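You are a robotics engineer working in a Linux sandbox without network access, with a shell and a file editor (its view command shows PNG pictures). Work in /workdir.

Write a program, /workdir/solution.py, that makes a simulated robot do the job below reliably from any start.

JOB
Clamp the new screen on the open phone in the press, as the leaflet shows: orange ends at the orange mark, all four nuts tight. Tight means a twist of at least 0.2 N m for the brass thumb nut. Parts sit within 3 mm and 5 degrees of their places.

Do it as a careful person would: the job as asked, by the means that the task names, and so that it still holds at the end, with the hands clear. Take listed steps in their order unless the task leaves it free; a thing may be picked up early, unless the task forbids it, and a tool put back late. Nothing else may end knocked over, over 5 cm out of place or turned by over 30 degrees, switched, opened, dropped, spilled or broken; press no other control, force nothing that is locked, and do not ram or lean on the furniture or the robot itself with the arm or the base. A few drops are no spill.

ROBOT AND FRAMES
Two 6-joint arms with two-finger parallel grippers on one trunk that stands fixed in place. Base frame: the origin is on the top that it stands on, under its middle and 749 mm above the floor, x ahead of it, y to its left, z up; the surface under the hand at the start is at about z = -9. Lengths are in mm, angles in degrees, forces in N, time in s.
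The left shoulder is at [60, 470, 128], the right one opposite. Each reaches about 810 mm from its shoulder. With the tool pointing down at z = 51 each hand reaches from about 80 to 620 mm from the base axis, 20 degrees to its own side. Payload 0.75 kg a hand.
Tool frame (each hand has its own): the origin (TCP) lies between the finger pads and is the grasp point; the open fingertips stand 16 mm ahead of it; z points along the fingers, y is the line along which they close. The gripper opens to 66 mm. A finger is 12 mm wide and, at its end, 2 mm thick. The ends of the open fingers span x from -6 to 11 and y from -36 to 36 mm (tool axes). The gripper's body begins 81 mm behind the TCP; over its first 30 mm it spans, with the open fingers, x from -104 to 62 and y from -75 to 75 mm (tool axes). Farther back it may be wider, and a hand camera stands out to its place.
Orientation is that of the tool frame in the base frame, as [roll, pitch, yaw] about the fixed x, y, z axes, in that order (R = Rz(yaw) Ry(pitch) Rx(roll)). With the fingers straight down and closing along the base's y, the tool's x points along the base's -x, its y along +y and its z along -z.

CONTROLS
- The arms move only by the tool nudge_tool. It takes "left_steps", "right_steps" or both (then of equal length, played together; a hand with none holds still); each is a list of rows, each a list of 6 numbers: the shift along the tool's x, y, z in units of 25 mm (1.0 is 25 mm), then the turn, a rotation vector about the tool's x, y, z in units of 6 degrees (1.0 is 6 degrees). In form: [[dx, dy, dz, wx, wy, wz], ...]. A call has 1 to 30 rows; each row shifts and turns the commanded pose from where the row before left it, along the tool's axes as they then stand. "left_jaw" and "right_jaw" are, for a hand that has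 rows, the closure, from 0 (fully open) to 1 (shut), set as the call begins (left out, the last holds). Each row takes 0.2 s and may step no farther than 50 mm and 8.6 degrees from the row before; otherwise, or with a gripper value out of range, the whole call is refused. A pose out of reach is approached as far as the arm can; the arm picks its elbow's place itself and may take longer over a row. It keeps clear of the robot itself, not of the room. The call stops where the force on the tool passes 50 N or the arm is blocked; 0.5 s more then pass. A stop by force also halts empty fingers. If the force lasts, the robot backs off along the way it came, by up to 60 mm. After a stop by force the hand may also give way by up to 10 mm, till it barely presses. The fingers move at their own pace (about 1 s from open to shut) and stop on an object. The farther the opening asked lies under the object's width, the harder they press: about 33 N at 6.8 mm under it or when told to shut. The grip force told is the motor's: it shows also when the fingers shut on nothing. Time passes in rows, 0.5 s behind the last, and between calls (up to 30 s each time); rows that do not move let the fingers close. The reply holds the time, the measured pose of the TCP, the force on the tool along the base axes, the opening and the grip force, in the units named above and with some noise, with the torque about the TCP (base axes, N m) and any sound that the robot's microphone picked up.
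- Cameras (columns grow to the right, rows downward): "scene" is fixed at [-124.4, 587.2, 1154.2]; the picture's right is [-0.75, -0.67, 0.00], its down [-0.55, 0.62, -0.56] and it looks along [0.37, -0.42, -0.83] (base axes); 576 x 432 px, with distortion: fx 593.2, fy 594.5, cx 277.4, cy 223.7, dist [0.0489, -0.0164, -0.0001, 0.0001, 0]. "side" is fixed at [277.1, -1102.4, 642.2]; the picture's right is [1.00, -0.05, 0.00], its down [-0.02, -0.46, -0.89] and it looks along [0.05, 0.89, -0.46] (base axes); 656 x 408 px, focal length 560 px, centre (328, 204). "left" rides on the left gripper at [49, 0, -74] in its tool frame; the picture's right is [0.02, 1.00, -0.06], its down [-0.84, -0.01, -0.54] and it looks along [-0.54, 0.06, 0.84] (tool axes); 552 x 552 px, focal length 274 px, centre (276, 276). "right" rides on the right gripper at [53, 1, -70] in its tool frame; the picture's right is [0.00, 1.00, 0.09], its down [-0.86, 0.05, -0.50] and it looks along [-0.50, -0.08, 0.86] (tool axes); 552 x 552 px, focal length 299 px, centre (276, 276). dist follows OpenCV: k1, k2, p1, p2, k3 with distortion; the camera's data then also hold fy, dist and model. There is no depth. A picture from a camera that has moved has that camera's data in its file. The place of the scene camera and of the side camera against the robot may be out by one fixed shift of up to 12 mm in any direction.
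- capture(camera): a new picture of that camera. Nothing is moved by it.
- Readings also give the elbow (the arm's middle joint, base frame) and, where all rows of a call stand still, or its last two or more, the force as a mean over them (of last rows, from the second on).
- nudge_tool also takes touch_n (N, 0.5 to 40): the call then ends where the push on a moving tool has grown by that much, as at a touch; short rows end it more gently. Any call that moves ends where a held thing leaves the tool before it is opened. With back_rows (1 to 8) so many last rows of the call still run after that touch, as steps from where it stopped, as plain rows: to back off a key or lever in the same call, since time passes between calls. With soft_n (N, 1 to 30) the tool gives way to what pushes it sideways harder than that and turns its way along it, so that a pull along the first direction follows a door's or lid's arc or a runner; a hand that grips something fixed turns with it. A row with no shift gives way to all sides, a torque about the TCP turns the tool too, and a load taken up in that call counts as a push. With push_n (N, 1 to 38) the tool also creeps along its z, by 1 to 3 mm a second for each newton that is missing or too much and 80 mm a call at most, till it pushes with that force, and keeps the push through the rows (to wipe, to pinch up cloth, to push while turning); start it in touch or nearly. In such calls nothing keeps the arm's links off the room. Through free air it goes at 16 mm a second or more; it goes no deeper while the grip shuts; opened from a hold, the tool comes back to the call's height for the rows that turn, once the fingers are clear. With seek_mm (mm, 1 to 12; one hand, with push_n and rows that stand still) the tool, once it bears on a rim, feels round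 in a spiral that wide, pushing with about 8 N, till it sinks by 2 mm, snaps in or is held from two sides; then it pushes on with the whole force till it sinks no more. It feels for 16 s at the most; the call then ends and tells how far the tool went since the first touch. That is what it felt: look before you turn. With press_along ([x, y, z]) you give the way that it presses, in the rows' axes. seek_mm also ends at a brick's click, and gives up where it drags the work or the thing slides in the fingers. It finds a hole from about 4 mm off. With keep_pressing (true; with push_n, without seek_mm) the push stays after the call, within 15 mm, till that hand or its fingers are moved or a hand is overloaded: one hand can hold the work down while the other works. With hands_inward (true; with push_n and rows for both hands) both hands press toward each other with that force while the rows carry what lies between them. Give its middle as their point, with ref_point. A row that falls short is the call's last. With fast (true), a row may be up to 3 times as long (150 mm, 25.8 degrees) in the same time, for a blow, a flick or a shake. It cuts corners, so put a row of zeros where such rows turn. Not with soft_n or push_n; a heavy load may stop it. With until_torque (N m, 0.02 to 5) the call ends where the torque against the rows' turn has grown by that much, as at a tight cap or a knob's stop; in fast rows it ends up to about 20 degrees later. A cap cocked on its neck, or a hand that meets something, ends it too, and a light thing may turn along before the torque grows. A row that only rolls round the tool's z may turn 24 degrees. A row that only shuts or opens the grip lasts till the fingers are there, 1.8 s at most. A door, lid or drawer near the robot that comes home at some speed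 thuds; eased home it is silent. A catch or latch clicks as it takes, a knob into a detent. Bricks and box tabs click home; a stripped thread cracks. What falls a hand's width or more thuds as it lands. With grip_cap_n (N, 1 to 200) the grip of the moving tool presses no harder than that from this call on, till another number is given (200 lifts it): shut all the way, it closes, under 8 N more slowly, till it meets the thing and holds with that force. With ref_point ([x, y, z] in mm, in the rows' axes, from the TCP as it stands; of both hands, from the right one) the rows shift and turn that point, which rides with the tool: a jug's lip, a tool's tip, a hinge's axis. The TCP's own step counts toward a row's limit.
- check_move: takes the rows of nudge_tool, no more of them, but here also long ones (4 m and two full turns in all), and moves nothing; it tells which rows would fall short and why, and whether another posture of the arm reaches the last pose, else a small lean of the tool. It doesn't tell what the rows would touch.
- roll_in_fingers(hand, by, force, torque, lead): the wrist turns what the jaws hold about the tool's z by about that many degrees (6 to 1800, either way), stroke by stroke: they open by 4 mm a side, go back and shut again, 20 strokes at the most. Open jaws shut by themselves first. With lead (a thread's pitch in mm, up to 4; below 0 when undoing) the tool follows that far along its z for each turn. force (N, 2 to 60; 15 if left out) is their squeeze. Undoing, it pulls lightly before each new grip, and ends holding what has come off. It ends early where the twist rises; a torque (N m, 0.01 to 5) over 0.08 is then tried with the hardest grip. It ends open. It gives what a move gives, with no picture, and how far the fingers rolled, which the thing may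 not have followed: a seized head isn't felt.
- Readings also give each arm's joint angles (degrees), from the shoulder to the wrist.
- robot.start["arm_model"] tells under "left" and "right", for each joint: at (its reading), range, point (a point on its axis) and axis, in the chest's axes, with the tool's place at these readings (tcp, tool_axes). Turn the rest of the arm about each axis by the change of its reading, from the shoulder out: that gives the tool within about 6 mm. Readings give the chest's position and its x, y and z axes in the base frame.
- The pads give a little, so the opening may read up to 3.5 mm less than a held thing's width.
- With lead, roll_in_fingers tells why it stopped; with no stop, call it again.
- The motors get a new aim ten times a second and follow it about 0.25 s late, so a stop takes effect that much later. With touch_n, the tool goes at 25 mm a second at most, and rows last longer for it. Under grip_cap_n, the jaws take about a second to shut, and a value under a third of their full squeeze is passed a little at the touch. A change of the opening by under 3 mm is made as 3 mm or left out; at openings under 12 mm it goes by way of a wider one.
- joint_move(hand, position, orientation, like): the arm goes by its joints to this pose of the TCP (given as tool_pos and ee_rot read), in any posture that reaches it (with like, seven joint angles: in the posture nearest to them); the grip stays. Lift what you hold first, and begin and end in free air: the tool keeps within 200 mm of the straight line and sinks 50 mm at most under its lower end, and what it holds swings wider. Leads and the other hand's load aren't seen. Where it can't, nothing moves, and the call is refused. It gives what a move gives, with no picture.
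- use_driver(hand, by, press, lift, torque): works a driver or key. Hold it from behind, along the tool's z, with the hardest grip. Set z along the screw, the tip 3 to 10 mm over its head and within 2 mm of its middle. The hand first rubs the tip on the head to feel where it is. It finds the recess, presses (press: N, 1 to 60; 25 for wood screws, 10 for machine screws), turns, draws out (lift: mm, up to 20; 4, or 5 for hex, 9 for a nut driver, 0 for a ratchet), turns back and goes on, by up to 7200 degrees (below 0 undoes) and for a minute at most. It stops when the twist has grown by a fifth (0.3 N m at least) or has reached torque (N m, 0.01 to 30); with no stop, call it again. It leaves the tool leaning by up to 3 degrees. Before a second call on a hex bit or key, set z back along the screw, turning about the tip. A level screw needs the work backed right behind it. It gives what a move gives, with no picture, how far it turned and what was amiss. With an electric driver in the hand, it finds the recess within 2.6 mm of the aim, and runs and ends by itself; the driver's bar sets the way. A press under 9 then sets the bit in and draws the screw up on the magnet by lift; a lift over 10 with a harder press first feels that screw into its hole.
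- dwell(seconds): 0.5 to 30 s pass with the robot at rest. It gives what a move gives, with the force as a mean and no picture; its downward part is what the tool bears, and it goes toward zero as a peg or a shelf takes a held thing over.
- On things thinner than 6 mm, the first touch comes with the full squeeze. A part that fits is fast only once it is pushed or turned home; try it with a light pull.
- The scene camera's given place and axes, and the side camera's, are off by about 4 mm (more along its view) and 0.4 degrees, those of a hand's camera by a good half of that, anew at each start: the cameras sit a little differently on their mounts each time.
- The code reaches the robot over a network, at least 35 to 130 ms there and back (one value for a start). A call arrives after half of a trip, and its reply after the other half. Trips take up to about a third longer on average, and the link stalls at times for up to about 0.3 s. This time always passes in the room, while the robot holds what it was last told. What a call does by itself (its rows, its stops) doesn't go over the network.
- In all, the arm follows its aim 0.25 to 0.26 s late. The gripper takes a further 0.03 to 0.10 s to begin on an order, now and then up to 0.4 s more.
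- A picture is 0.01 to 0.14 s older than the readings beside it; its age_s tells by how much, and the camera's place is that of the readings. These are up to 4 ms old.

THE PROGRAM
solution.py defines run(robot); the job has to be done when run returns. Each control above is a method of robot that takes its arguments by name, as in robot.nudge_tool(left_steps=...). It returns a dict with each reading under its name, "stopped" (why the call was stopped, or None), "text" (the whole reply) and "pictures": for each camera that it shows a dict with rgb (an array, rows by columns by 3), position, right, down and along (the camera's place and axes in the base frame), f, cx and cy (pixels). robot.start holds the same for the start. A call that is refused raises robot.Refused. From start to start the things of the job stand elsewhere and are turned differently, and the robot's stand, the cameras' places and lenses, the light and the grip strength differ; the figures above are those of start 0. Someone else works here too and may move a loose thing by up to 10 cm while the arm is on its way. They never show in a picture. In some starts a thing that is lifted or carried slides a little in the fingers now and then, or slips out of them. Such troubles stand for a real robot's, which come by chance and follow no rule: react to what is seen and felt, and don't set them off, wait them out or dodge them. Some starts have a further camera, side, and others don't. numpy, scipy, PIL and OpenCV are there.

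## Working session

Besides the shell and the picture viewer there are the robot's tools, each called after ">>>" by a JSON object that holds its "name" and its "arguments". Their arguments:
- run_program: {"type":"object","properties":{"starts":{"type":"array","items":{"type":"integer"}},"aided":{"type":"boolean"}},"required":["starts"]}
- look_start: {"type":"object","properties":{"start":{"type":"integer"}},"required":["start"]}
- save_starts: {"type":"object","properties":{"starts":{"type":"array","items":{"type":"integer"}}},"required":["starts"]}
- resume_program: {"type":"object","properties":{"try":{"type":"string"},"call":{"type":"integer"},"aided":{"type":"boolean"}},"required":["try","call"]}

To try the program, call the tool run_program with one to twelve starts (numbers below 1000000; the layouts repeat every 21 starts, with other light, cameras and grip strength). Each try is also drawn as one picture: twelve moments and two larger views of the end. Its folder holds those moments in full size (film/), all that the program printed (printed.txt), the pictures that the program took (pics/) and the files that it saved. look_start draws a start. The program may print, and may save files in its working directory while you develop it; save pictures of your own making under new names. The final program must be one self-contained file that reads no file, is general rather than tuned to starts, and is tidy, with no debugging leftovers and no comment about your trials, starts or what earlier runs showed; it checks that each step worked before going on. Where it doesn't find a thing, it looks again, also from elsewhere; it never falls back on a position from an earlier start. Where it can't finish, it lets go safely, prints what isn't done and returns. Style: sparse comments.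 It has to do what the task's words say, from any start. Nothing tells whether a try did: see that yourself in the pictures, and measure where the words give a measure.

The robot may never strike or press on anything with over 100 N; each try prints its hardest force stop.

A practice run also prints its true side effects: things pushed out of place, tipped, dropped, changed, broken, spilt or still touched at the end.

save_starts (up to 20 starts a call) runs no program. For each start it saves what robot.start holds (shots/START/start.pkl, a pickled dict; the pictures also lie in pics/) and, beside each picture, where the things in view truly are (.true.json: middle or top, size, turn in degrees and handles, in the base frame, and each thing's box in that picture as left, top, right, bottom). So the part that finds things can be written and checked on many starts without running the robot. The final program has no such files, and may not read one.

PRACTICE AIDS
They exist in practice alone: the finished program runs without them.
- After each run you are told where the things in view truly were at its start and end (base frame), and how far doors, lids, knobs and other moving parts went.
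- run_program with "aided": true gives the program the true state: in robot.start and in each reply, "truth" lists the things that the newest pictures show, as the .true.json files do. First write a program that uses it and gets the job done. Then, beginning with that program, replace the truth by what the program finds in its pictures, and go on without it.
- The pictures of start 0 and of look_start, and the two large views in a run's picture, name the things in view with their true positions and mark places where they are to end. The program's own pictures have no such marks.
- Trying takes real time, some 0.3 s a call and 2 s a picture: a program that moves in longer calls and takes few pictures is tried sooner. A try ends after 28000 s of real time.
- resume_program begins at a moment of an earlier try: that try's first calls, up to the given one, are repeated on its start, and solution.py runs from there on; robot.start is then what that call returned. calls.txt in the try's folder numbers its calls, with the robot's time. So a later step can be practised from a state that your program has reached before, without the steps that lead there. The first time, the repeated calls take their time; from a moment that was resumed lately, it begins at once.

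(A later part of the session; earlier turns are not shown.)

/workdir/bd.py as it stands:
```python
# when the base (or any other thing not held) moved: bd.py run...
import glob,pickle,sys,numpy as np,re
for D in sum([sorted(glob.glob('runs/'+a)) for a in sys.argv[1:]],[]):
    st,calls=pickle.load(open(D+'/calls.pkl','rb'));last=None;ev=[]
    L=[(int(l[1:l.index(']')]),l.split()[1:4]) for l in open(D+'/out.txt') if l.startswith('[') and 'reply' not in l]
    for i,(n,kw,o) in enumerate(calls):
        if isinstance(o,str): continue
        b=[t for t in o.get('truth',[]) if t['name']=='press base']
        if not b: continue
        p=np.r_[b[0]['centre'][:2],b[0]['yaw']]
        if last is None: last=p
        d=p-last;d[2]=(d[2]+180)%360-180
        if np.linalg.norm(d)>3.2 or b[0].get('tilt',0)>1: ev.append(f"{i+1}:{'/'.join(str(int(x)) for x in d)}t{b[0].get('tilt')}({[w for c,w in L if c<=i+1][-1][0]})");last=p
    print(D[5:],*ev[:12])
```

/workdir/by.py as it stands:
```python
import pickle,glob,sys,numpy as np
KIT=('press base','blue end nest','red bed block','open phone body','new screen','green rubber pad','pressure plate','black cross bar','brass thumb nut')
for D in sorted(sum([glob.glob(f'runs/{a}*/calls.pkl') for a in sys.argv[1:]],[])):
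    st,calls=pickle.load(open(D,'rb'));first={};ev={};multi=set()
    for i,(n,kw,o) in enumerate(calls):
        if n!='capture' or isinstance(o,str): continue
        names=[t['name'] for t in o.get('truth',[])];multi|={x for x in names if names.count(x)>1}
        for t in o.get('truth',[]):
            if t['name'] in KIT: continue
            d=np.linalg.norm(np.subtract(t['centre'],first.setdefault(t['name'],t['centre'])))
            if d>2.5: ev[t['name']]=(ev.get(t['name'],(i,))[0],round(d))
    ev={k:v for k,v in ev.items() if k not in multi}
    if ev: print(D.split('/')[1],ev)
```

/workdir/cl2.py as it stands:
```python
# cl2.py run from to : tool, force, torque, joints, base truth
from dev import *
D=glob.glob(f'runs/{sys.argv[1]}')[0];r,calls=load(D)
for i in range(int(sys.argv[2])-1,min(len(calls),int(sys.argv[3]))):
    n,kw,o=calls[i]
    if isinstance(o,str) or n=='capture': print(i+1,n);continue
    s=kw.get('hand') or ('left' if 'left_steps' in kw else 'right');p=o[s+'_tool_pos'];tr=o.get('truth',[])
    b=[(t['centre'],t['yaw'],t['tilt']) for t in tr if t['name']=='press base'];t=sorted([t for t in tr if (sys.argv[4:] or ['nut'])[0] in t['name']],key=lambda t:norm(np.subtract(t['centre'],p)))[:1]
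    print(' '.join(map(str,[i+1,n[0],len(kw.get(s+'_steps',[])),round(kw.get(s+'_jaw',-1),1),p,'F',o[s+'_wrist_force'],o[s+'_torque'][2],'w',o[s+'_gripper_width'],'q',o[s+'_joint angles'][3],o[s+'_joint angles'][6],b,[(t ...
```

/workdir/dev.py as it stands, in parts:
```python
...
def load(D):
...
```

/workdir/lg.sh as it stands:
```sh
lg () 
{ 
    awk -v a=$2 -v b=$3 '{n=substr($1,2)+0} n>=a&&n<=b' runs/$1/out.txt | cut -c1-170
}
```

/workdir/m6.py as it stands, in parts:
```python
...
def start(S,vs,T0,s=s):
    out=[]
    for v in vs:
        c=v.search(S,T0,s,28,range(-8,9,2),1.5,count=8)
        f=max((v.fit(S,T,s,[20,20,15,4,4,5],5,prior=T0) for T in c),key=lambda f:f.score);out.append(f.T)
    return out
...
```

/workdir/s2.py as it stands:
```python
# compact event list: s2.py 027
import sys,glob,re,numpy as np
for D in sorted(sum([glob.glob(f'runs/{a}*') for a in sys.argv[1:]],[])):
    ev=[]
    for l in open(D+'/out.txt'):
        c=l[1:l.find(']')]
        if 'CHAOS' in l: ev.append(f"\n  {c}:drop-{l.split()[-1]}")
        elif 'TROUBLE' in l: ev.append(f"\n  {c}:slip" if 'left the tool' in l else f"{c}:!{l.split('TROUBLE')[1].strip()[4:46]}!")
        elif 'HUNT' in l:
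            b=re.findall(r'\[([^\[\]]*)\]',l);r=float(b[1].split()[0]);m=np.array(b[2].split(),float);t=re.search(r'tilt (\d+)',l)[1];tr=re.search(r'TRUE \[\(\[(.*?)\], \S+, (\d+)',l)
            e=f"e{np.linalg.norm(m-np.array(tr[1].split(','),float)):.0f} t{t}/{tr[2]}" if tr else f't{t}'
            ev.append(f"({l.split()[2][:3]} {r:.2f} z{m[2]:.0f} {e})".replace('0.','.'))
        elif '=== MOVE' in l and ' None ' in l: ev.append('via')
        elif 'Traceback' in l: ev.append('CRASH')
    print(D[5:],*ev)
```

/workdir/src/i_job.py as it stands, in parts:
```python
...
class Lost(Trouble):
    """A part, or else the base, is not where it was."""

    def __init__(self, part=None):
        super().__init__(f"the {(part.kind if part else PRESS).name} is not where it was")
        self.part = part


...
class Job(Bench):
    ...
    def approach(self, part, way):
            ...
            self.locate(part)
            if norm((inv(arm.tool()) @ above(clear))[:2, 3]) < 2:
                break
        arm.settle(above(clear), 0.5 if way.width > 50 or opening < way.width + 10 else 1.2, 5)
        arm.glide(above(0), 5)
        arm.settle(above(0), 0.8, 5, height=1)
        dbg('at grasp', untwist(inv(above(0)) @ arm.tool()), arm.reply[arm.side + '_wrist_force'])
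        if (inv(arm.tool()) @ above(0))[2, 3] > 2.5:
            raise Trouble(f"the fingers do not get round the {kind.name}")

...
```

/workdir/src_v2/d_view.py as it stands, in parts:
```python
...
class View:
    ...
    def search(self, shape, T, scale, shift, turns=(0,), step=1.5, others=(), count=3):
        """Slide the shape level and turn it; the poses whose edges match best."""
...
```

>>> {"name": "run_program", "arguments": {"starts": [168,169,171,172,173,179,181,183,186,188], "aided": true}}

```text
start 168: the program ran to its end; ended at 1770 s after 1174 calls; force stops 0; side effects: none; picture: runs/031_start168/film.png
truly, at the start (base frame, mm): press base middle [345.0, -33.0, 23.0], turned -67.0 degrees; blue end nest middle [196.0, 8.0, 5.0], turned 150.0 degrees; blue end nest middle [338.0, 141.0, 5.0], turned -86.0 degrees; red bed block middle [477.0, 190.0, -5.0], turned -119.0 degrees; open phone body middle [267.0, -284.0, 5.0], turned -102.0 degrees; new screen middle [364.0, -268.0, 3.0], turned 102.0 degrees; green rubber pad middle [494.0, -65.0, -5.0], turned -88.0 degrees; pressure plate middle [447.0, -253.0, 5.0], turned -63.0 degrees; black cross bar middle [190.0, -86.0, -5.0], turned -125.0 degrees; black cross bar middle [441.0, 337.0, -5.0], turned 180.0 degrees; brass thumb nut middle [209.0, 168.0, -2.0], turned 140.0 degrees; brass thumb nut middle [116.0, 207.0, -2.0], turned 150.0 degrees; brass thumb nut middle [251.0, 194.0, -2.0], turned -6.0 degrees; brass thumb nut middle [406.0, 194.0, -2.0], turned -175.0 degrees; frame glue carton middle [578.0, 358.0, 27.0], turned -123.0 degrees; ribbed rest middle [360.0, -269.0, -4.0], turned -79.0 degrees
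truly, at the end (base frame, mm): press base middle [362.0, -32.0, 23.0], turned -73.0 degrees; blue end nest middle [379.0, -89.0, 19.0], turned -73.0 degrees; blue end nest middle [344.0, 25.0, 19.0], turned 107.0 degrees; red bed block middle [362.0, -32.0, 9.0], turned -72.0 degrees; open phone body middle [361.0, -32.0, 16.0], turned -73.0 degrees; new screen middle [361.0, -32.0, 21.0], turned -73.0 degrees; green rubber pad middle [362.0, -33.0, 27.0], turned -74.0 degrees; pressure plate middle [361.0, -32.0, 34.0], turned -74.0 degrees; black cross bar middle [373.0, -68.0, 42.0], turned -73.0 degrees; black cross bar middle [350.0, 4.0, 42.0], turned -73.0 degrees; brass thumb nut middle [328.0, -82.0, 53.0], turned -162.0 degrees; brass thumb nut middle [418.0, -55.0, 53.0], turned -44.0 degrees; brass thumb nut middle [396.0, 18.0, 53.0], turned -154.0 degrees; brass thumb nut middle [306.0, -10.0, 53.0], turned -78.0 degrees; silver shield can middle [275.0, -501.0, 4.0], turned -78.0 degrees; brown link board middle [333.0, -530.0, 3.0], turned -78.0 degrees

start 169: the program ran to its end; ended at 2108 s after 1393 calls; force stops 1, the hardest at 53 N; side effects: film carton was pushed out of place; picture: runs/031_start169/film.png
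truly, at the start (base frame, mm): press base middle [293.0, 77.0, 25.0], turned 93.0 degrees; blue end nest middle [183.0, -7.0, 8.0], turned -144.0 degrees; blue end nest middle [28.0, 316.0, 8.0], turned -161.0 degrees; red bed block middle [122.0, 88.0, -2.0], turned -69.0 degrees; open phone body middle [259.0, -181.0, 9.0], turned -90.0 degrees; new screen middle [342.0, -173.0, 7.0], turned 106.0 degrees; green rubber pad middle [417.0, 55.0, -2.0], turned -73.0 degrees; pressure plate middle [441.0, -162.0, 9.0], turned 115.0 degrees; black cross bar middle [252.0, 252.0, -2.0], turned -70.0 degrees; black cross bar middle [266.0, 438.0, -2.0], turned 32.0 degrees; brass thumb nut middle [205.0, 290.0, 1.0], turned 82.0 degrees; brass thumb nut middle [89.0, 340.0, 1.0], turned 159.0 degrees; brass thumb nut middle [358.0, 288.0, 1.0], turned 173.0 degrees; brass thumb nut middle [175.0, 377.0, 1.0], turned -23.0 degrees; green main board middle [401.0, -454.0, 7.0], turned -67.0 degrees; brown link board middle [326.0, -439.0, 5.0], turned -67.0 degrees
truly, at the end (base frame, mm): press base middle [293.0, 79.0, 25.0], turned 93.0 degrees; blue end nest middle [290.0, 137.0, 22.0], turned 93.0 degrees; blue end nest middle [296.0, 21.0, 22.0], turned -87.0 degrees; red bed block middle [294.0, 80.0, 11.0], turned -87.0 degrees; open phone body middle [294.0, 80.0, 19.0], turned 93.0 degrees; new screen middle [294.0, 78.0, 23.0], turned 93.0 degrees; green rubber pad middle [294.0, 78.0, 29.0], turned 93.0 degrees; pressure plate middle [294.0, 79.0, 35.0], turned -87.0 degrees; black cross bar middle [296.0, 42.0, 43.0], turned 93.0 degrees; black cross bar middle [291.0, 116.0, 43.0], turned -87.0 degrees; brass thumb nut middle [341.0, 45.0, 54.0],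 turned 136.0 degrees; brass thumb nut middle [250.0, 40.0, 54.0], turned -47.0 degrees; brass thumb nut middle [336.0, 118.0, 54.0], turned 64.0 degrees; brass thumb nut middle [245.0, 113.0, 54.0], turned -51.0 degrees; white sim reader middle [295.0, -494.0, 6.0], turned -67.0 degrees; brown link board middle [326.0, -439.0, 5.0], turned -67.0 degrees

start 171: the program ran to its end; ended at 2494 s after 1625 calls; force stops 0; side effects: none; picture: runs/031_start171/film.png
truly, at the start (base frame, mm): press base middle [343.0, 36.0, 26.0], turned -88.0 degrees; blue end nest middle [653.0, 293.0, 10.0], turned -77.0 degrees; blue end nest middle [356.0, 302.0, 10.0], turned -7.0 degrees; red bed block middle [444.0, 340.0, -1.0], turned 157.0 degrees; open phone body middle [272.0, -231.0, 10.0], turned 100.0 degrees; new screen middle [359.0, -204.0, 8.0], turned -92.0 degrees; green rubber pad middle [483.0, 20.0, -1.0], turned -91.0 degrees; pressure plate middle [441.0, -184.0, 10.0], turned 88.0 degrees; black cross bar middle [218.0, -27.0, 0.0], turned -8.0 degrees; black cross bar middle [234.0, 399.0, 0.0], turned 6.0 degrees; brass thumb nut middle [251.0, 200.0, 2.0], turned -85.0 degrees; brass thumb nut middle [199.0, 210.0, 2.0], turned -67.0 degrees; brass thumb nut middle [293.0, 267.0, 2.0], turned 82.0 degrees; brass thumb nut middle [452.0, 278.0, 2.0], turned -136.0 degrees; ribbed rest middle [357.0, -207.0, 1.0], turned -76.0 degrees; leaflet middle [639.0, 25.0, 132.0], turned -90.0 degrees
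truly, at the end (base frame, mm): press base middle [343.0, 36.0, 26.0], turned -88.0 degrees; blue end nest middle [344.0, -22.0, 23.0], turned -88.0 degrees; blue end nest middle [341.0, 94.0, 23.0], turned 92.0 degrees; red bed block middle [343.0, 36.0, 13.0], turned -88.0 degrees; open phone body middle [343.0, 35.0, 20.0], turned -88.0 degrees; new screen middle [343.0, 36.0, 25.0], turned -88.0 degrees; green rubber pad middle [344.0, 36.0, 30.0], turned -89.0 degrees; pressure plate middle [343.0, 37.0, 37.0], turned -89.0 degrees; black cross bar middle [344.0, -1.0, 45.0], turned 92.0 degrees; black cross bar middle [342.0, 73.0, 45.0], turned 91.0 degrees; brass thumb nut middle [388.0, 74.0, 56.0], turned 132.0 degrees; brass thumb nut middle [299.0, -2.0, 56.0], turned 7.0 degrees; brass thumb nut middle [297.0, 71.0, 56.0], turned -20.0 degrees; brass thumb nut middle [390.0, 0.0, 56.0], turned -126.0 degrees; green main board middle [337.0, -487.0, 8.0], turned -83.0 degrees; brown link board middle [265.0, -448.0, 7.0], turned -83.0 degrees

start 172: the program ran to its end; ended at 2770 s after 1750 calls; force stops 0; side effects: none; picture: runs/031_start172/film.png
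truly, at the start (base frame, mm): press base middle [244.0, 12.0, 27.0], turned -77.0 degrees; blue end nest middle [492.0, 245.0, 11.0], turned -73.0 degrees; blue end nest middle [388.0, 412.0, 11.0], turned 5.0 degrees; red bed block middle [343.0, 130.0, 1.0], turned 38.0 degrees; open phone body middle [443.0, -220.0, 11.0], turned -64.0 degrees; new screen middle [348.0, -212.0, 9.0], turned 82.0 degrees; green rubber pad middle [488.0, 6.0, 1.0], turned -97.0 degrees; pressure plate middle [256.0, -210.0, 11.0], turned -75.0 degrees; black cross bar middle [397.0, -29.0, 2.0], turned -164.0 degrees; black cross bar middle [552.0, 322.0, 2.0], turned 122.0 degrees; brass thumb nut middle [280.0, 163.0, 4.0], turned -68.0 degrees; brass thumb nut middle [210.0, 219.0, 4.0], turned 27.0 degrees; brass thumb nut middle [355.0, 303.0, 4.0], turned 160.0 degrees; brass thumb nut middle [308.0, 331.0, 4.0], turned -17.0 degrees; ribbed rest middle [350.0, -213.0, 3.0], turned -91.0 degrees; leaflet middle [630.0, -18.0, 123.0], turned -96.0 degrees
truly, at the end (base frame, mm): press base middle [246.0, 13.0, 27.0], turned -79.0 degrees; blue end nest middle [257.0, -42.0, 24.0], turned -79.0 degrees; blue end nest middle [236.0, 68.0, 24.0], turned 101.0 degrees; red bed block middle [245.0, 13.0, 14.0], turned -79.0 degrees; open phone body middle [247.0, 13.0, 21.0], turned -79.0 degrees; new screen middle [247.0, 13.0, 26.0], turned -79.0 degrees; green rubber pad middle [245.0, 12.0, 31.0], turned -79.0 degrees; pressure plate middle [246.0, 11.0, 38.0], turned -80.0 degrees; black cross bar middle [240.0, 48.0, 45.0], turned 101.0 degrees; black cross bar middle [254.0, -22.0, 45.0], turned -79.0 degrees; brass thumb nut middle [196.0, 40.0, 56.0], turned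 -39.0 degrees; brass thumb nut middle [283.0, 56.0, 56.0], turned -5.0 degrees; brass thumb nut middle [296.0, -14.0, 56.0], turned 63.0 degrees; brass thumb nut middle [209.0, -30.0, 56.0], turned -97.0 degrees; brown link board middle [287.0, -453.0, 10.0], turned -71.0 degrees; white sim reader middle [247.0, -506.0, 11.0], turned -71.0 degrees

start 173: the program ran to its end; ended at 1946 s after 1270 calls; force stops 0; side effects: none; picture: runs/031_start173/film.png
truly, at the start (base frame, mm): press base middle [235.0, 20.0, 23.0], turned 13.0 degrees; blue end nest middle [276.0, 169.0, 6.0], turned -60.0 degrees; blue end nest middle [431.0, 215.0, 6.0], turned 56.0 degrees; red bed block middle [468.0, 352.0, -5.0], turned 97.0 degrees; open phone body middle [316.0, -234.0, 6.0], turned 103.0 degrees; new screen middle [389.0, -196.0, 4.0], turned -77.0 degrees; green rubber pad middle [468.0, -3.0, -5.0], turned -68.0 degrees; pressure plate middle [474.0, -165.0, 6.0], turned -65.0 degrees; black cross bar middle [314.0, 454.0, -5.0], turned 16.0 degrees; black cross bar middle [162.0, 182.0, -5.0], turned 19.0 degrees; brass thumb nut middle [81.0, 298.0, -2.0], turned -80.0 degrees; brass thumb nut middle [151.0, 318.0, -2.0], turned -52.0 degrees; brass thumb nut middle [267.0, 232.0, -2.0], turned -111.0 degrees; brass thumb nut middle [303.0, 278.0, -2.0], turned 74.0 degrees; ribbed rest middle [391.0, -194.0, -3.0], turned -73.0 degrees; frame glue carton middle [593.0, 412.0, 29.0], turned -115.0 degrees
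truly, at the end (base frame, mm): press base middle [235.0, 19.0, 23.0], turned 12.0 degrees; blue end nest middle [176.0, 6.0, 20.0], turned -168.0 degrees; blue end nest middle [296.0, 33.0, 20.0], turned 12.0 degrees; red bed block middle [235.0, 19.0, 9.0], turned 12.0 degrees; open phone body middle [236.0, 19.0, 17.0], turned 12.0 degrees; new screen middle [236.0, 20.0, 22.0], turned 12.0 degrees; green rubber pad middle [235.0, 20.0, 27.0], turned -168.0 degrees; pressure plate middle [235.0, 20.0, 35.0], turned -168.0 degrees; black cross bar middle [273.0, 28.0, 43.0], turned -168.0 degrees; black cross bar middle [197.0, 11.0, 43.0], turned 13.0 degrees; brass thumb nut middle [284.0, -19.0, 55.0], turned 93.0 degrees; brass thumb nut middle [263.0, 75.0, 55.0], turned 140.0 degrees; brass thumb nut middle [208.0, -36.0, 55.0], turned -93.0 degrees; brass thumb nut middle [187.0, 58.0, 55.0], turned 121.0 degrees; white sim reader middle [306.0, -512.0, 3.0], turned -70.0 degrees; silver shield can middle [277.0, -431.0, 3.0], turned -70.0 degrees

start 179: the program ran to its end; ended at 2175 s after 1261 calls; force stops 0; side effects: press nut2 was dropped, not set down; picture: runs/031_start179/film.png
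truly, at the start (base frame, mm): press base middle [304.0, -51.0, 31.0], turned -175.0 degrees; blue end nest middle [378.0, 145.0, 13.0], turned -80.0 degrees; blue end nest middle [75.0, 323.0, 13.0], turned -72.0 degrees; red bed block middle [333.0, 333.0, 1.0], turned 149.0 degrees; open phone body middle [431.0, -233.0, 12.0], turned 84.0 degrees; new screen middle [349.0, -235.0, 9.0], turned -97.0 degrees; green rubber pad middle [449.0, 20.0, 1.0], turned -89.0 degrees; pressure plate middle [266.0, -233.0, 11.0], turned -95.0 degrees; black cross bar middle [202.0, 73.0, 2.0], turned -70.0 degrees; black cross bar middle [434.0, 295.0, 2.0], turned 156.0 degrees; brass thumb nut middle [184.0, 289.0, 5.0], turned 83.0 degrees; brass thumb nut middle [241.0, 356.0, 5.0], turned -55.0 degrees; brass thumb nut middle [281.0, 210.0, 5.0], turned -18.0 degrees; brass thumb nut middle [300.0, 280.0, 5.0], turned 46.0 degrees; ribbed rest middle [353.0, -232.0, 2.0], turned -85.0 degrees; leaflet middle [608.0, -3.0, 137.0], turned -92.0 degrees
truly, at the end (base frame, mm): press base middle [304.0, -51.0, 31.0], turned -176.0 degrees; blue end nest middle [367.0, -46.0, 27.0], turned 5.0 degrees; blue end nest middle [242.0, -57.0, 27.0], turned -175.0 degrees; red bed block middle [305.0, -51.0, 16.0], turned 4.0 degrees; open phone body middle [304.0, -51.0, 24.0], turned -175.0 degrees; new screen middle [305.0, -51.0, 29.0], turned -175.0 degrees; green rubber pad middle [305.0, -51.0, 35.0], turned 5.0 degrees; pressure plate middle [303.0, -51.0, 42.0], turned -176.0 degrees; black cross bar middle [345.0, -48.0, 51.0], turned -175.0 degrees; black cross bar middle [263.0, -55.0, 51.0], turned 4.0 degrees; brass thumb nut middle [184.0, 289.0, 5.0],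 turned 83.0 degrees; brass thumb nut middle [241.0, 356.0, 5.0], turned -55.0 degrees; brass thumb nut middle [329.0, 75.0, 5.0], turned 20.0 degrees; brass thumb nut middle [324.0, 688.0, 7.0], turned -134.0 degrees; brown link board middle [290.0, -462.0, 8.0], turned -88.0 degrees; white phone battery middle [359.0, -425.0, 10.0], turned -88.0 degrees
Stopped, as a nut was not found. Not done: nut.

start 181: the program ran to its end; ended at 2125 s after 1338 calls; force stops 0; side effects: none; picture: runs/031_start181/film.png
truly, at the start (base frame, mm): press base middle [256.0, 83.0, 30.0], turned 169.0 degrees; blue end nest middle [318.0, -96.0, 12.0], turned -115.0 degrees; blue end nest middle [520.0, 182.0, 12.0], turned 6.0 degrees; red bed block middle [516.0, 328.0, 1.0], turned -158.0 degrees; open phone body middle [465.0, -226.0, 12.0], turned -74.0 degrees; new screen middle [360.0, -243.0, 9.0], turned 96.0 degrees; green rubber pad middle [444.0, -64.0, 1.0], turned -127.0 degrees; pressure plate middle [263.0, -254.0, 11.0], turned 76.0 degrees; black cross bar middle [416.0, 111.0, 2.0], turned 152.0 degrees; black cross bar middle [321.0, 386.0, 2.0], turned -100.0 degrees; brass thumb nut middle [238.0, 194.0, 4.0], turned 128.0 degrees; brass thumb nut middle [322.0, 340.0, 4.0], turned -154.0 degrees; brass thumb nut middle [391.0, 256.0, 4.0], turned 63.0 degrees; brass thumb nut middle [458.0, 362.0, 4.0], turned -141.0 degrees; ribbed rest middle [357.0, -247.0, 3.0], turned -88.0 degrees; leaflet middle [645.0, -7.0, 131.0], turned -99.0 degrees
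truly, at the end (base frame, mm): press base middle [256.0, 84.0, 30.0], turned 168.0 degrees; blue end nest middle [196.0, 96.0, 27.0], turned 168.0 degrees; blue end nest middle [317.0, 71.0, 27.0], turned -12.0 degrees; red bed block middle [256.0, 83.0, 16.0], turned -12.0 degrees; open phone body middle [257.0, 84.0, 24.0], turned 168.0 degrees; new screen middle [256.0, 84.0, 28.0], turned 168.0 degrees; green rubber pad middle [256.0, 84.0, 34.0], turned -12.0 degrees; pressure plate middle [256.0, 84.0, 41.0], turned 168.0 degrees; black cross bar middle [217.0, 92.0, 50.0], turned -12.0 degrees; black cross bar middle [295.0, 75.0, 50.0], turned -11.0 degrees; brass thumb nut middle [207.0, 44.0, 62.0], turned 72.0 degrees; brass thumb nut middle [304.0, 123.0, 62.0], turned 49.0 degrees; brass thumb nut middle [227.0, 139.0, 62.0], turned 53.0 degrees; brass thumb nut middle [285.0, 28.0, 62.0], turned -100.0 degrees; brown link board middle [284.0, -431.0, 8.0], turned -90.0 degrees; green main board middle [353.0, -474.0, 10.0], turned -90.0 degrees

start 183: the program ran to its end; ended at 1606 s after 1031 calls; force stops 0; side effects: none; picture: runs/031_start183/film.png
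truly, at the start (base frame, mm): press base middle [356.0, 127.0, 28.0], turned -115.0 degrees; blue end nest middle [546.0, 381.0, 10.0], turned 109.0 degrees; blue end nest middle [196.0, 165.0, 10.0], turned 73.0 degrees; red bed block middle [296.0, 301.0, -1.0], turned 88.0 degrees; open phone body middle [203.0, -111.0, 10.0], turned 107.0 degrees; new screen middle [292.0, -95.0, 8.0], turned 96.0 degrees; green rubber pad middle [479.0, 71.0, -1.0], turned -98.0 degrees; pressure plate middle [386.0, -83.0, 10.0], turned -86.0 degrees; black cross bar middle [382.0, 458.0, 0.0], turned -92.0 degrees; black cross bar middle [137.0, 280.0, 0.0], turned 8.0 degrees; brass thumb nut middle [231.0, 264.0, 2.0], turned -135.0 degrees; brass thumb nut middle [260.0, 427.0, 2.0], turned -153.0 degrees; brass thumb nut middle [510.0, 285.0, 2.0], turned 55.0 degrees; brass thumb nut middle [351.0, 352.0, 2.0], turned -9.0 degrees; phone frame middle [378.0, -358.0, 11.0], turned -102.0 degrees; green main board middle [292.0, -383.0, 8.0], turned -102.0 degrees
truly, at the end (base frame, mm): press base middle [357.0, 126.0, 28.0], turned -115.0 degrees; blue end nest middle [330.0, 70.0, 24.0], turned -115.0 degrees; blue end nest middle [383.0, 182.0, 24.0], turned 65.0 degrees; red bed block middle [356.0, 127.0, 14.0], turned -115.0 degrees; open phone body middle [357.0, 127.0, 21.0], turned -115.0 degrees; new screen middle [357.0, 126.0, 26.0], turned -115.0 degrees; green rubber pad middle [356.0, 126.0, 32.0], turned -115.0 degrees; pressure plate middle [356.0, 126.0, 39.0], turned -115.0 degrees; black cross bar middle [339.0, 91.0, 47.0], turned -115.0 degrees; black cross bar middle [373.0, 162.0, 47.0], turned 65.0 degrees; brass thumb nut middle [417.0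, 141.0, 59.0], turned -87.0 degrees; brass thumb nut middle [329.0, 183.0, 59.0], turned -18.0 degrees; brass thumb nut middle [296.0, 111.0, 59.0], turned 155.0 degrees; brass thumb nut middle [384.0, 70.0, 59.0], turned -67.0 degrees; green main board middle [292.0, -383.0, 8.0], turned -102.0 degrees; phone frame middle [378.0, -358.0, 11.0], turned -102.0 degrees

start 186: the program ran to its end; ended at 2842 s after 1635 calls; force stops 0; side effects: none; picture: runs/031_start186/film.png
truly, at the start (base frame, mm): press base middle [377.0, -42.0, 32.0], turned -84.0 degrees; blue end nest middle [437.0, 163.0, 14.0], turned 124.0 degrees; blue end nest middle [443.0, 291.0, 14.0], turned 168.0 degrees; red bed block middle [203.0, 81.0, 3.0], turned -139.0 degrees; open phone body middle [476.0, -248.0, 14.0], turned -83.0 degrees; new screen middle [364.0, -255.0, 11.0], turned 97.0 degrees; green rubber pad middle [488.0, -1.0, 3.0], turned -84.0 degrees; pressure plate middle [283.0, -269.0, 13.0], turned 93.0 degrees; black cross bar middle [201.0, 361.0, 4.0], turned 96.0 degrees; black cross bar middle [174.0, -91.0, 4.0], turned -94.0 degrees; brass thumb nut middle [304.0, 99.0, 7.0], turned -44.0 degrees; brass thumb nut middle [117.0, 176.0, 7.0], turned 9.0 degrees; brass thumb nut middle [297.0, 173.0, 7.0], turned 156.0 degrees; brass thumb nut middle [391.0, 356.0, 7.0], turned -55.0 degrees; ribbed rest middle [368.0, -257.0, 5.0], turned -83.0 degrees; leaflet middle [644.0, -4.0, 135.0], turned -87.0 degrees
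truly, at the end (base frame, mm): press base middle [399.0, -59.0, 32.0], turned -98.0 degrees; blue end nest middle [390.0, -120.0, 29.0], turned -98.0 degrees; blue end nest middle [407.0, 3.0, 29.0], turned 82.0 degrees; red bed block middle [398.0, -59.0, 18.0], turned 82.0 degrees; open phone body middle [399.0, -59.0, 26.0], turned -97.0 degrees; new screen middle [399.0, -59.0, 31.0], turned -98.0 degrees; green rubber pad middle [400.0, -58.0, 36.0], turned -98.0 degrees; pressure plate middle [399.0, -59.0, 43.0], turned -98.0 degrees; black cross bar middle [405.0, -20.0, 52.0], turned -98.0 degrees; black cross bar middle [393.0, -98.0, 52.0], turned 82.0 degrees; brass thumb nut middle [356.0, -13.0, 64.0], turned -21.0 degrees; brass thumb nut middle [453.0, -26.0, 68.0], turned -139.0 degrees; brass thumb nut middle [345.0, -91.0, 64.0], turned 135.0 degrees; brass thumb nut middle [442.0, -105.0, 64.0], turned 159.0 degrees; silver shield can middle [316.0, -440.0, 12.0], turned -92.0 degrees; white sim reader middle [314.0, -518.0, 12.0], turned -92.0 degrees
Stopped, as a nut could not be fitted. Not done: nut.

start 188: the program ran to its end; ended at 2389 s after 1588 calls; force stops 0; side effects: none; picture: runs/031_start188/film.png
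truly, at the start (base frame, mm): press base middle [333.0, -23.0, 24.0], turned -87.0 degrees; blue end nest middle [497.0, 333.0, 6.0], turned 58.0 degrees; blue end nest middle [194.0, -8.0, 6.0], turned -149.0 degrees; red bed block middle [212.0, 263.0, -4.0], turned 26.0 degrees; open phone body middle [363.0, -224.0, 6.0], turned -72.0 degrees; new screen middle [264.0, -252.0, 4.0], turned 81.0 degrees; green rubber pad middle [466.0, -111.0, -4.0], turned -87.0 degrees; pressure plate middle [167.0, -285.0, 5.0], turned -63.0 degrees; black cross bar middle [444.0, 209.0, -4.0], turned 62.0 degrees; black cross bar middle [349.0, 306.0, -4.0], turned 48.0 degrees; brass thumb nut middle [223.0, 189.0, -1.0], turned 175.0 degrees; brass thumb nut middle [114.0, 361.0, -1.0], turned 25.0 degrees; brass thumb nut middle [322.0, 208.0, -1.0], turned 138.0 degrees; brass thumb nut middle [290.0, 253.0, -1.0], turned 135.0 degrees; leaflet middle [629.0, -25.0, 134.0], turned -88.0 degrees; ribbed rest middle [261.0, -253.0, -3.0], turned -73.0 degrees
truly, at the end (base frame, mm): press base middle [333.0, -23.0, 24.0], turned -88.0 degrees; blue end nest middle [330.0, 37.0, 21.0], turned 92.0 degrees; blue end nest middle [335.0, -83.0, 21.0], turned -88.0 degrees; red bed block middle [332.0, -23.0, 10.0], turned 92.0 degrees; open phone body middle [332.0, -23.0, 18.0], turned -88.0 degrees; new screen middle [332.0, -23.0, 22.0], turned -88.0 degrees; green rubber pad middle [333.0, -24.0, 28.0], turned 92.0 degrees; pressure plate middle [333.0, -24.0, 35.0], turned 92.0 degrees; black cross bar middle [331.0, 15.0, 43.0], turned 92.0 degrees; black cross bar middle [334.0, -62.0, 43.0], turned -88.0 degrees; brass thumb nut middle [379.0, 17.0, 55.0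], turned 113.0 degrees; brass thumb nut middle [382.0, -59.0, 55.0], turned 149.0 degrees; brass thumb nut middle [287.0, -63.0, 55.0], turned 77.0 degrees; brass thumb nut middle [284.0, 14.0, 55.0], turned 140.0 degrees; brown link board middle [315.0, -521.0, 3.0], turned -62.0 degrees; white phone battery middle [357.0, -460.0, 5.0], turned -62.0 degrees
```

```bash
cd /workdir; python3 s2.py 031 | tr -d '\n' | sed 's/031_/\n/g; s/  */ /g; s/fingers do not get round the/noround/g; s/is not where it was/lost/g' | cut -c1-1000; echo; python3 by.py 031
```

```text
start168 109:drop-bed (bed .76 z12 e7 t2/0) 189:drop-nest (nes .76 z25 e7 t19/18) via 784:drop-nut (nut .79 z-0 e5 t180/180) (nut .77 z-0 e5 t180/180) via via via via
start169 143:drop-nest (nes .62 z22 e5 t0/0) 409:drop-bar (bar .73 z42 e3 t178/0) 511:drop-nut (nut .82 z1 e4 t1/0) 547:drop-nut (nut .71 z15 e4 t180/180) (nut .76 z15 e5 t177/180) via 582:!nut lost! (nut .75 z15 e4 t177/180) (nut .75 z15 e4 t177/180) via via via 668:!left arm stopped (stopped in row 22 (left ! via 684:!nut lost! (nut .69 z8 e2 t90/90) (nut .70 z7 e2 t90/90) via via 744:!nut lost! (nut .71 z8 e2 t90/90) (nut .73 z8 e3 t90/90) via via via
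start171 112:drop-bed (bed .68 z13 e4 t1/0) 141:!grip missed the bed! 215:!thing is in the left arm's way! 229:!thing is in the left arm's way! 264:!thing is in the left arm's way! 344:drop-phone 362:!phone lost! (pho .27 z9 e243 t4/0) (pho .26 z9 e245 t3/0) (pho .25 z9 e245 t4/0) (pho .68 z21 e3 t1/0) 665:drop-nut (nut .77 z3 e3 t180/180) (nut .80 z2 e3 t179/180) via 709:!grip missed the nut! via 725:!grip missed the nut! via 732:!nut has been moved! via 754:drop-nut (nut .76 z3 e2 t3/0)
start172 (nes .68 z11 e5 t0/0) 218:drop-phone 235:!phone lost! (pho .28 z14 e243 t5/0) (pho .28 z17 e242 t8/0) (pho .25 z17 e245 t7/0) (pho .27 z17 e246 t1/0) (pho .82 z23 e3 t0/0) 447:drop-plate 464:!plate lost! (pla .28 z2 e271 t3/0) (pla .30 z-10 e275 t22/0) (pla .29 z0 e182 t3/0) (pla .29 z2 e181 t1/0) (pla .78 z39 e3 t1/0) 659:drop-nut (nut .81 z4 e4 t1/0) 882:drop-nut (nut .40 z10 e2 t180/142) (nut .36 z4 e9 t90/142) (nut .59 z11 e2 t145/142) (nut .46 z7 e3 t1/142) 955:!nut has shifted in the fingers! 1008:slip 1020:!nut lost! (nut .65 z6 e3 t179/180) (nut .71 z6 e3 t178/180) via via via
start173 109:drop-bed (bed .70 z13 e7 t1/0) 330:drop-pad 349:!pad lost! (pad .25 z44 e268 t17/0) (pad .15 z4 e356 t8/0) (pad .31 z-2 e491 t7/0) (pad .32 z-7 e492 t2/0) (pad .33 z-12 e490 t8/0) (pad .42 z33 e504 t69/0) (pad .83 z30 e6 t0/0) 602:drop-nut (nut .75 z1 e5 t1/0) 758:drop-nut (nut .79 z0 e5 t1/0) (nut .77 z-0 e5 t1/0)
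start179 220:drop-phone 237:!phone lost! (pho .26 z10 e200 t5/0) (pho .23 z10 e201 t2/0) (pho .70 z25 e9 t1/0) 343:drop-screen 360:!screen lost! (scr .28 z83 e93 t25/0) (scr .70 z30 e8 t1/0) 561:drop-nut (nut .78 z5 e8 t3/0) (nut .80 z5 e8 t2/0) 608:drop-nut (nut .02 z100 e701 t4/26) (nut .40 z4 e858 t90/26) (nut .37 z15 e798 t90/26) (nut .41 z9 e919 t90/26) (nut .19 z7 e1067 t2/26) (nut .05 z8 e925 t0/26) (nut .14 z2 e884 t1/26) (nut .43 z4 e744 t90/26) (nut .53 z8 e694 t39/26) (nut .51 z9 e702 t90/26) (nut .45 z7 e719 t90/26) (nut .42 z3 e861 t1/26) (nut .40 z14 e805 t2/26) (nut .39 z8 e919 t90/26) (nut .13 z11 e923 t0/26) (nut .43 z7 e741 t90/26) (nut .47 z4 e721 t90/26) (nut .48 z4 e667 t90/26) (nut .38 z-1 e734 t90/26) (nut .39 z6 e822 t0/26) (nut .21 z8 e876 t91/26) (nut .46 z7 e756 t90/26) (nut .43 z4 e693 t90/26) (nut .46 z5 e695 t90/26) (nut .41 z6 e648 t2/26) (nut .32 z15 e835 t90/26) (nut .26 z11 e868 t0/26) (nut .23 z4 e842 t91/26) (nut .46 z4 e864 t90/26) (nut .06 z3 e737 
start181 115:drop-bed (bed .74 z17 e2 t2/0) 326:!phone does not go into its seat! via 479:drop-pad 499:!pad lost! (pad .45 z37 e34 t24/0) (pad .77 z34 e2 t1/0) 653:drop-nut (nut .75 z4 e1 t1/0) (nut .72 z4 e2 t1/0) 696:drop-nut (nut .70 z11 e3 t89/90) (nut .67 z12 e3 t89/90) via 732:!nut lost! (nut .66 z12 e3 t88/90) (nut .68 z12 e3 t89/90) via
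start183 92:!bed has been moved! 255:drop-screen 273:!screen lost! (scr .29 z17 e44 t23/0) (scr .71 z29 e3 t1/0) 602:drop-nut (nut .69 z61 e2 t2/0) 769:drop-nut (nut .82 z4 e2 t5/0)
start186 via 247:drop-phone 264:!phone lost! (pho .25 z16 e210 t9/0) (pho .60 z27 e3 t1/0) 360:drop-screen 377:!screen lost! (scr .17 z20 e371 t18/0) (scr .66 z31 e3 t1/0) 612:drop-nut (nut .77 z22 e2 t2/0) 653:drop-nut (nut .77 z5 e3 t177/180) (nut .75 z5 e3 t180/180) via via 1144:!nut lost! (nut .79 z68 e3 t1/0) via 1353:!nut lost! (nut .73 z68 e3 t1/0) 1367:!nut lost! (nut .72 z68 e3 t3/0) 1381:!nut lost! (nut .72 z68 e2 t3/0) 1395:!nut lost! (nut .72 z68 e3 t1/0) 1409:!nut lost! (nut .71 z68 e3 t2/0) 1423:!nut lost! (nut .70 z68 e3 t2/0) 1437:!nut lost! (nut .72 z68 e3 t1/0) 1451:!nut lost! (nut .71 z68 e3 t2/0) 1465:!nut lost! (nut .71 z68 e3 t1/0) 1479:!nut lost! (nut .71 z68 e3 t1/0) 1493:!nut lost! (nut .70 z68 e3 t1/0) 1507:!nut lost! (nut .72 z68 e3 t2/0) 1521:!nut lost! (nut .71 z68 e2 t3/0) 1535:!nut lost! (nut .70 z68 e3 t2/0) 1549:!nut lost! (nut .74 z68 e2 t2/0) 1563:!nut lost! (nut .71 z68 e2 t3/0) 1577:!nut lost! (nut .73 z68 e2 t2/0) 1591:!nut lost! (nut .72 z68 e3 t2
start188 261:drop-screen 277:!screen lost! (scr .21 z6 e314 t11/0) (scr .72 z24 e3 t1/0) 449:drop-bar (bar .76 z45 e3 t178/0) 564:drop-nut (nut .74 z2 e4 t2/0) (nut .79 z1 e3 t0/0) 609:drop-nut (nut .79 z2 e5 t1/0) via via

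031_start169 {'leaflet': (819, 123)}
031_start171 {'leaflet': (332, 18)}
```

```bash
cd /workdir && . ./lg.sh; lg 031_start169 545 830 | grep -E 'MOVE|TROUBLE' | cut -c1-105; python3 - <<'E'
import pickle
st,calls=pickle.load(open('runs/031_start169/calls.pkl','rb'))
for i,(n,kw,o) in enumerate(calls[:830]):
    s='left'
    if i>545 and s+'_tool_pos' in o and (o[s+'_wrist_force'][0]<-9 or i in (666,667)): print(i,n,o[s+'_tool_pos'],o[s+'_ee_rot'],o[s+'_wrist_force'])
E
lg 031_start171 195 300 | grep -E 'MOVE|TROUBLE|grasp' | cut -c1-105; lg 031_start186 1040 1400 | grep -E 'MOVE|TROUBLE|regrip|stroke|width' | cut -c1-150 | tail -32
```

```text
[547] TROUBLE CHAOS drop nut
[571] === MOVE nut [333.63 155.29  21.53] 180 None left (4, -1, 38) 10.5 794.2
[582] TROUBLE the nut is not where it was
[606] === MOVE nut [333.92 155.24  21.45] 180 None left (4, 1, 0) 13.7 856.5
[634] === MOVE nut [355.13 294.96   8.81] 180 None left (0, 1, -38) 0.0 898.4
[666] === MOVE nut [345.52 296.4    9.13] 90 None left (0, -1, 38) 23.0 938.5
[668] TROUBLE the left arm stopped (stopped in row 22 (left hand): the force on the tool passed its limit
[672] === MOVE nut [345.52 296.4    9.13] 90 None left (0, 1, 45) 37.3 949.0
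[684] TROUBLE the nut is not where it was
[707] === MOVE nut [347.13 298.72   7.16] 90 None left (0, 1, 0) 30.0 1007.6
[737] === MOVE nut [363.51 295.16   9.13] 90 None left (0, 1, 45) 0.0 1055.9
[744] TROUBLE the nut is not where it was
[767] === MOVE nut [364.65 295.3    7.66] 90 None left (0, -1, 38) 5.2 1107.7
[800] === MOVE nut [202.18 290.03  -4.79] 0 0 left (0, 0, 0, 0, (0, 0)) 0.0 1158.1
666 nudge_tool [322.6, 295.1, 51.7] [179.4, 46.8, -179.5] [-0.5, 1.0, 2.5]
667 nudge_tool [411.5, 286.4, 130.6] [172.1, -26.8, -165.4] [4.4, -4.3, 3.4]
670 nudge_tool [414.5, 285.3, 144.1] [172.0, -26.9, -165.6] [-9.4, 2.9, -0.3]
674 nudge_tool [432.1, 301.9, 97.2] [-175.7, 45.2, 4.2] [-9.1, 2.9, 0.1]
[206] === MOVE nest [648.83 291.42  -3.3 ] 0 0 left (270, -8, 0, 9, (90, 0)) 45.4 322.0
[215] TROUBLE something is in the left arm's way
[219] === MOVE nest [652.46 291.12  -2.3 ] 0 0 left (90, 15, 0, -9, (90, 0)) 61.2 339.6
[229] TROUBLE something is in the left arm's way
[233] === MOVE nest [650.82 290.45  -3.59] 0 0 left (270, -15, 0, 9, (90, 0)) 74.4 365.1
[264] TROUBLE something is in the left arm's way
[268] === MOVE nest [651.78 290.54  -3.08] 0 0 left (90, 8, 0, -9, (90, 0)) 84.4 405.9
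[285] at grasp [-0.1  -0.55 -0.21  0.31  0.09 -0.25] [5.3, -1.5, 0.8]
[1078] === MOVE nut [113.18 177.7   -1.11] 0 1 left (0, 0, 0, 0, (0, 0)) 63.5 1757.6
[1092] width 26.7 27.9 32.9
[1120] regrip 0.0 0.73 [ 1.02 -1.03 -1.28] 0.2 -1.6 TRUE [-0.5  0.5 -1.5] yaw -114 tilt 0 base [378.0, -42.0] -84.0
[1128] regrip 320.0 0.69 [-0.36  0.73 -2.06] 0.2 -3.6 TRUE [-0.5  0.5 -2.5] yaw -77 tilt 0 base [378.0, -42.0] -84.0
[1138] regrip 640.0 0.72 [-0.26 -0.16  0.43] 0.2 -3.2 TRUE [-0.5  0.5 -3.5] yaw -34 tilt 0 base [378.0, -42.0] -84.0
[1144] regrip 960.0 0.02 [ 6.06 -6.6  -0.64] 0.1 -3.8 TRUE [ 0.   0.6 -4.5] yaw -41 tilt 0 base [399.0, -59.0] -98.0
[1144] TROUBLE the nut is not where it was
[1158] === MOVE nut [386.18 354.59  -1.11] 0 None left (0, 0, 0, 0, (0, 0)) 3.5 1899.3
[1171] width 27.0 27.9 33.3
[1183] === MOVE nut [159.78  55.11   1.74] 0 3 right (180, 0, 0, 0, (0, 0)) 3.5 1938.5
[1199] width 27.0 27.9 33.3
[1219] regrip 0.0 0.66 [ 1.52  0.62 -0.63] 0.1 -0.5 TRUE [ 0.   0.  -0.5] yaw 119 tilt 0 base [399.0, -59.0] -98.0
[1226] regrip 320.0 0.67 [ 0.23  0.3  -0.85] 0.2 -1.4 TRUE [ 0.   0.  -1.5] yaw 160 tilt 0 base [399.0, -59.0] -98.0
[1233] regrip 640.0 0.7 [-0.03 -0.07 -1.09] 0.1 -2.4 TRUE [ 0.   0.  -2.5] yaw -157 tilt 0 base [399.0, -59.0] -98.0
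[1240] regrip 960.0 0.75 [ 0.07 -0.21 -1.06] 0.2 -3.5 TRUE [ 0.   0.  -3.5] yaw -118 tilt 0 base [399.0, -59.0] -98.0
[1256] stroke 1240.0 [0.09 0.04 0.1  0.06 0.05 0.1 ] [] 27.0 120 0.07
[1259] regrip 1240.0 0.72 [-0.12  0.09 -0.57] 0.1 -4.1 TRUE [ 0.   0.  -4.5] yaw -38 tilt 0 base [399.0, -59.0] -98.0
[1277] stroke 1520.0 [0.07 0.05 0.07 0.07 0.05 0.1 ] [] 26.2 120 0.07
[1280] regrip 1520.0 0.67 [ 0.13  0.08 -0.4 ] 0.1 -4.5 TRUE [ 0.   0.  -5.5] yaw 39 tilt 0 base [399.0, -59.0] -98.0
[1295] stroke 1800.0 [0.04 0.07 0.07 0.06 0.05 0.01] [] 26.5 120 0.06
[1298] regrip 1800.0 0.7 [ 0.1   0.13 -0.9 ] 0.1 -5.4 TRUE [ 0.   0.  -6.5] yaw 123 tilt 0 base [399.0, -59.0] -98.0
[1314] stroke 2080.0 [0.08 0.08 0.05 0.05 0.07 0.11] [] 27.0 120 0.07
[1317] regrip 2080.0 0.67 [-0.03 -0.35 -0.87] 0.2 -6.2 TRUE [ 0.   0.  -6.5] yaw -157 tilt 0 base [399.0, -59.0] -98.0
[1332] stroke 2360.0 [0.07 0.05 0.05 0.11 0.06 0.11] [] 26.5 120 0.07
[1335] regrip 2360.0 0.7 [ 0.28  0.27 -0.81] 0.1 -7.0 TRUE [ 0.   0.  -7.5] yaw -79 tilt 0 base [399.0, -59.0] -98.0
[1341] stroke 2360.0 [0.07 0.05 0.05 0.11 0.06 0.11] [0.21 0.28 0.34 0.36] 26.5 -125 0.07
[1344] regrip 2360.0 0.65 [-0.46  0.03 -0.2 ] 0.0 -7.3 TRUE [ 0.   0.  -7.5] yaw -102 tilt 0 base [399.0, -59.0] -98.0
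[1350] stroke 2360.0 [0.07 0.05 0.05 0.11 0.06 0.11] [0.48] 26.5 -155 0.07
[1353] TROUBLE the nut is not where it was
[1367] TROUBLE the nut is not where it was
[1381] TROUBLE the nut is not where it was
[1395] TROUBLE the nut is not where it was
```

```bash
cd /workdir && python3 cl2.py 031_start186 1118 1145 | cut -c1-100; grep -h 'MOVE nut' runs/031_start186/out.txt runs/025_start18/out.txt | grep -v None | cut -c1-100; python3 bd.py '03[01]*' | cut -c1-170 | head -14; python3 - <<'E'
import pickle,glob,re
L={}
for D in sorted(glob.glob('runs/0[23]*/calls.pkl')):
    k=int(re.search(r'start(\d+)',D)[1])%21
    if k in L: continue
    st,calls=pickle.load(open(D,'rb'));c=[t for n,kw,o in calls[:90] if n=='capture' for t in o.get('truth',[]) if t['name']=='leaflet']
    if c: L[k]=(*map(int,c[0]['centre'][:2]),int(c[0]['yaw']),*map(int,c[0]['size']))
print(sorted(L.items()))
E
```

```text
1118 n 3 0.2 [420 0.5 90.7] F [-0.9 0.3 1.8] -01 w 55.6 q 23.6 -157 [378 -42 32] -84 0 [422 3 71] 16
1119 n 14 -1 [419.7 1.5 76.8] F [0.6 -1 -1.2] -04 w 55.6 q 25.7 159.7 [378 -42 32] -84 0 [422 3 71] 
1120 capture
1121 j 0 -1 [422.6 -2.3 88.4] F [6.9 -10.2 0] -02 w 55.6 q 25.4 159.8 [378 -42 32] -84 0 [422 3 71] 
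1122 j 0 -1 [421.2 -0.6 85] F [1.2 -1.3 3.1] -04 w 55.6 q 25.9 159.8 [378 -42 32] -84 0 [422 3 71] 1
1123 n 5 1 [420.7 0.9 77.8] F [6.9 -8.4 0.1] -02 w 27.3 q 27.3 159.8 [378 -42 32] -84 0 [422 3 71] 1
1124 n 3 -1 [420.6 1 77.8] F [7.9 -11.4 1.8] 02 w 27.3 q 29.2 159.8 [378 -42 32] -84 0 [422 3 71] 16
1125 n 14 -1 [420.6 0.5 78.6] F [5.1 -6.3 0.2] 0.1 w 27.3 q 28.5 -159.6 [378 -42 32] -84 0 [422 3 70
1126 n 3 0.2 [421 0.4 78.6] F [2.3 -2.4 -0.1] -04 w 56.2 q 28.5 -159.8 [378 -42 32] -84 0 [422 3 70]
1127 n 14 -1 [420.9 0.8 82.6] F [-6.2 8 -1.9] -04 w 56.2 q 28 159.6 [378 -42 32] -84 0 [422 3 70] -1
1128 capture
1129 j 0 -1 [421.9 -0.5 83.9] F [-1.8 3.2 -0.3] -04 w 56.2 q 27.6 159.6 [378 -42 32] -84 0 [422 3 70
1130 j 0 -1 [422 -0.7 83.9] F [-2.8 4.7 -0.8] -01 w 56.2 q 27.6 159.6 [378 -42 32] -84 0 [422 3 70] 
1131 j 0 -1 [422.1 -0.7 82.4] F [2.8 -3.8 1.4] -01 w 56.2 q 27.8 159.6 [378 -42 32] -84 0 [422 3 70]
1132 j 0 -1 [421.2 0.5 82.4] F [-5.8 9.5 -1.7] -05 w 56.2 q 27.9 159.6 [378 -42 32] -84 0 [422 3 70]
1133 n 5 1 [420.6 0.5 80.1] F [1 -2.1 0.1] 01 w 27.3 q 28.3 159.6 [378 -42 32] -84 0 [422 3 70] -160
1134 n 3 -1 [420.6 0.5 80.1] F [6.6 -6.7 -0.2] -01 w 27.3 q 28.5 159.6 [378 -42 32] -84 0 [422 3 70]
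1135 n 14 -1 [420.7 0.4 79.2] F [7.8 -10.7 0.6] 0.1 w 27 q 29 -159.9 [378 -42 32] -84 0 [422 3 69] -
1136 n 3 0.2 [421.1 1 78.9] F [0.9 -0.2 -0.1] -02 w 56.2 q 29.5 -160.1 [378 -42 32] -84 0 [422 3 69]
1137 n 14 -1 [420.8 0.5 85.5] F [-6.9 8.2 -1.6] -03 w 56.2 q 28.4 159.2 [378 -42 32] -84 0 [422 3 69
1138 capture
1139 j 0 -1 [420.9 0.4 82] F [-6.6 9.6 -1.7] 0 w 56.2 q 27.2 159.5 [378 -42 32] -84 0 [422 3 69] -11
1140 n 5 1 [420.8 0.4 75.4] F [6.8 -8.6 0.4] 05 w 26.7 q 28.2 159.5 [378 -42 32] -84 0 [422 3 69] -1
1141 n 14 -1 [420.8 0.6 74.7] F [-5.3 7 -4.3] 06 w 26.7 q 26.9 -159.9 [378 -42 32] -84 0 [422 3 68] 
1142 n 3 0.2 [420.4 0.6 74.4] F [-5.3 6 -1.1] -01 w 55.6 q 26.7 -160.1 [378 -42 32] -84 0 [422 3 68]
1143 n 14 -1 [419.9 0.4 77.1] F [-4.2 6.6 -2] -05 w 55.6 q 27.2 159.3 [399 -59 32] -98 0 [453 -26 68
1144 capture
1145 n 4 0 [420.4 0.8 78.3] F [-3.3 3.5 -1.2] 05 w 63.7 q 27 159.6 [399 -59 32] -98 0 [453 -26 68] -
[593] === MOVE nut [292.17 172.53  -1.11] 0 0 left (30, 0, 0, 0, (30, 0)) 2.1 935.3
[627] === MOVE nut [309.74  25.48  15.1 ] 0 2 right (330, 0, 0, 0, (150, 0)) 8.8 989.0
[732] === MOVE nut [160.26 -51.54   1.92] 0 2 right (60, 0, 0, 0, (60, 0)) 0.7 1160.2
[921] === MOVE nut [297.42  95.43  -1.11] 0 0 left (30, 0, 0, 0, (30, 0)) 1.6 1478.9
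[1078] === MOVE nut [113.18 177.7   -1.11] 0 1 left (0, 0, 0, 0, (0, 0)) 63.5 1757.6
[1183] === MOVE nut [159.78  55.11   1.74] 0 3 right (180, 0, 0, 0, (0, 0)) 3.5 1938.5
[460] === MOVE nut [292.53 172.28   0.39] 0 0 left (30, 0, 0, 0) 1.8 600.1
[631] === MOVE nut [298.72  95.61   0.39] 0 1 left (0, 0, 0, 0) 67.4 876.8
[759] === MOVE nut [113.66 176.48   0.39] 0 1 left (0, 0, 0, 0) 67.4 1110.8
[958] === MOVE nut [160.52 100.14   1.82] 0 2 right (240, 0, 0, 0) 6.6 1441.5
[1168] === MOVE nut [159.91 -34.1    1.73] 0 3 right (330, 0, 0, 0) 1.9 1778.9
030_start150
030_start151
030_start152
030_start153 601:5/1/2t0(TROUBLE) 659:6/-3/-4t0(TROUBLE) 1319:2/3/0t0(TROUBLE) 1445:-2/-2/-2t0(regrip)
030_start154
030_start155
030_start156 509:3/-1/-1t0(regrip) 946:3/1/2t0(regrip)
030_start157
030_start158
030_start159
031_start168 577:4/0/-1t0(regrip) 624:1/-1/-3t0(stroke) 735:1/-3/1t0(regrip) 760:2/-1/-3t0(stroke) 939:2/3/0t0(regrip) 1069:3/2/-2t0(lined) 1111:3/1/2t0(regrip)
031_start169
031_start171
031_start172
[(2, (588, -30, -91, 439, 201, 277)), (3, (639, 25, -90, 432, 198, 273)), (6, (579, -55, -94, 453, 208, 286)), (7, (633, 14, -90, 426, 195, 269)), (8, (589, 39, -90, 418, 192, 264)), (9, (603, 33, -88, 453, 208, 286)), (10, (644, -39, -94, 441, 202, 278)), (11, (608, -3, -92, 443, 203, 280)), (14, (613, 59, -87, 409, 187, 258)), (15, (634, 64, -96, 449, 206, 284)), (16, (638, -5, -87, 422, 194, 267)), (18, (644, -4, -87, 429, 197, 271)), (20, (629, -25, -88, 449, 206, 284))]
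```

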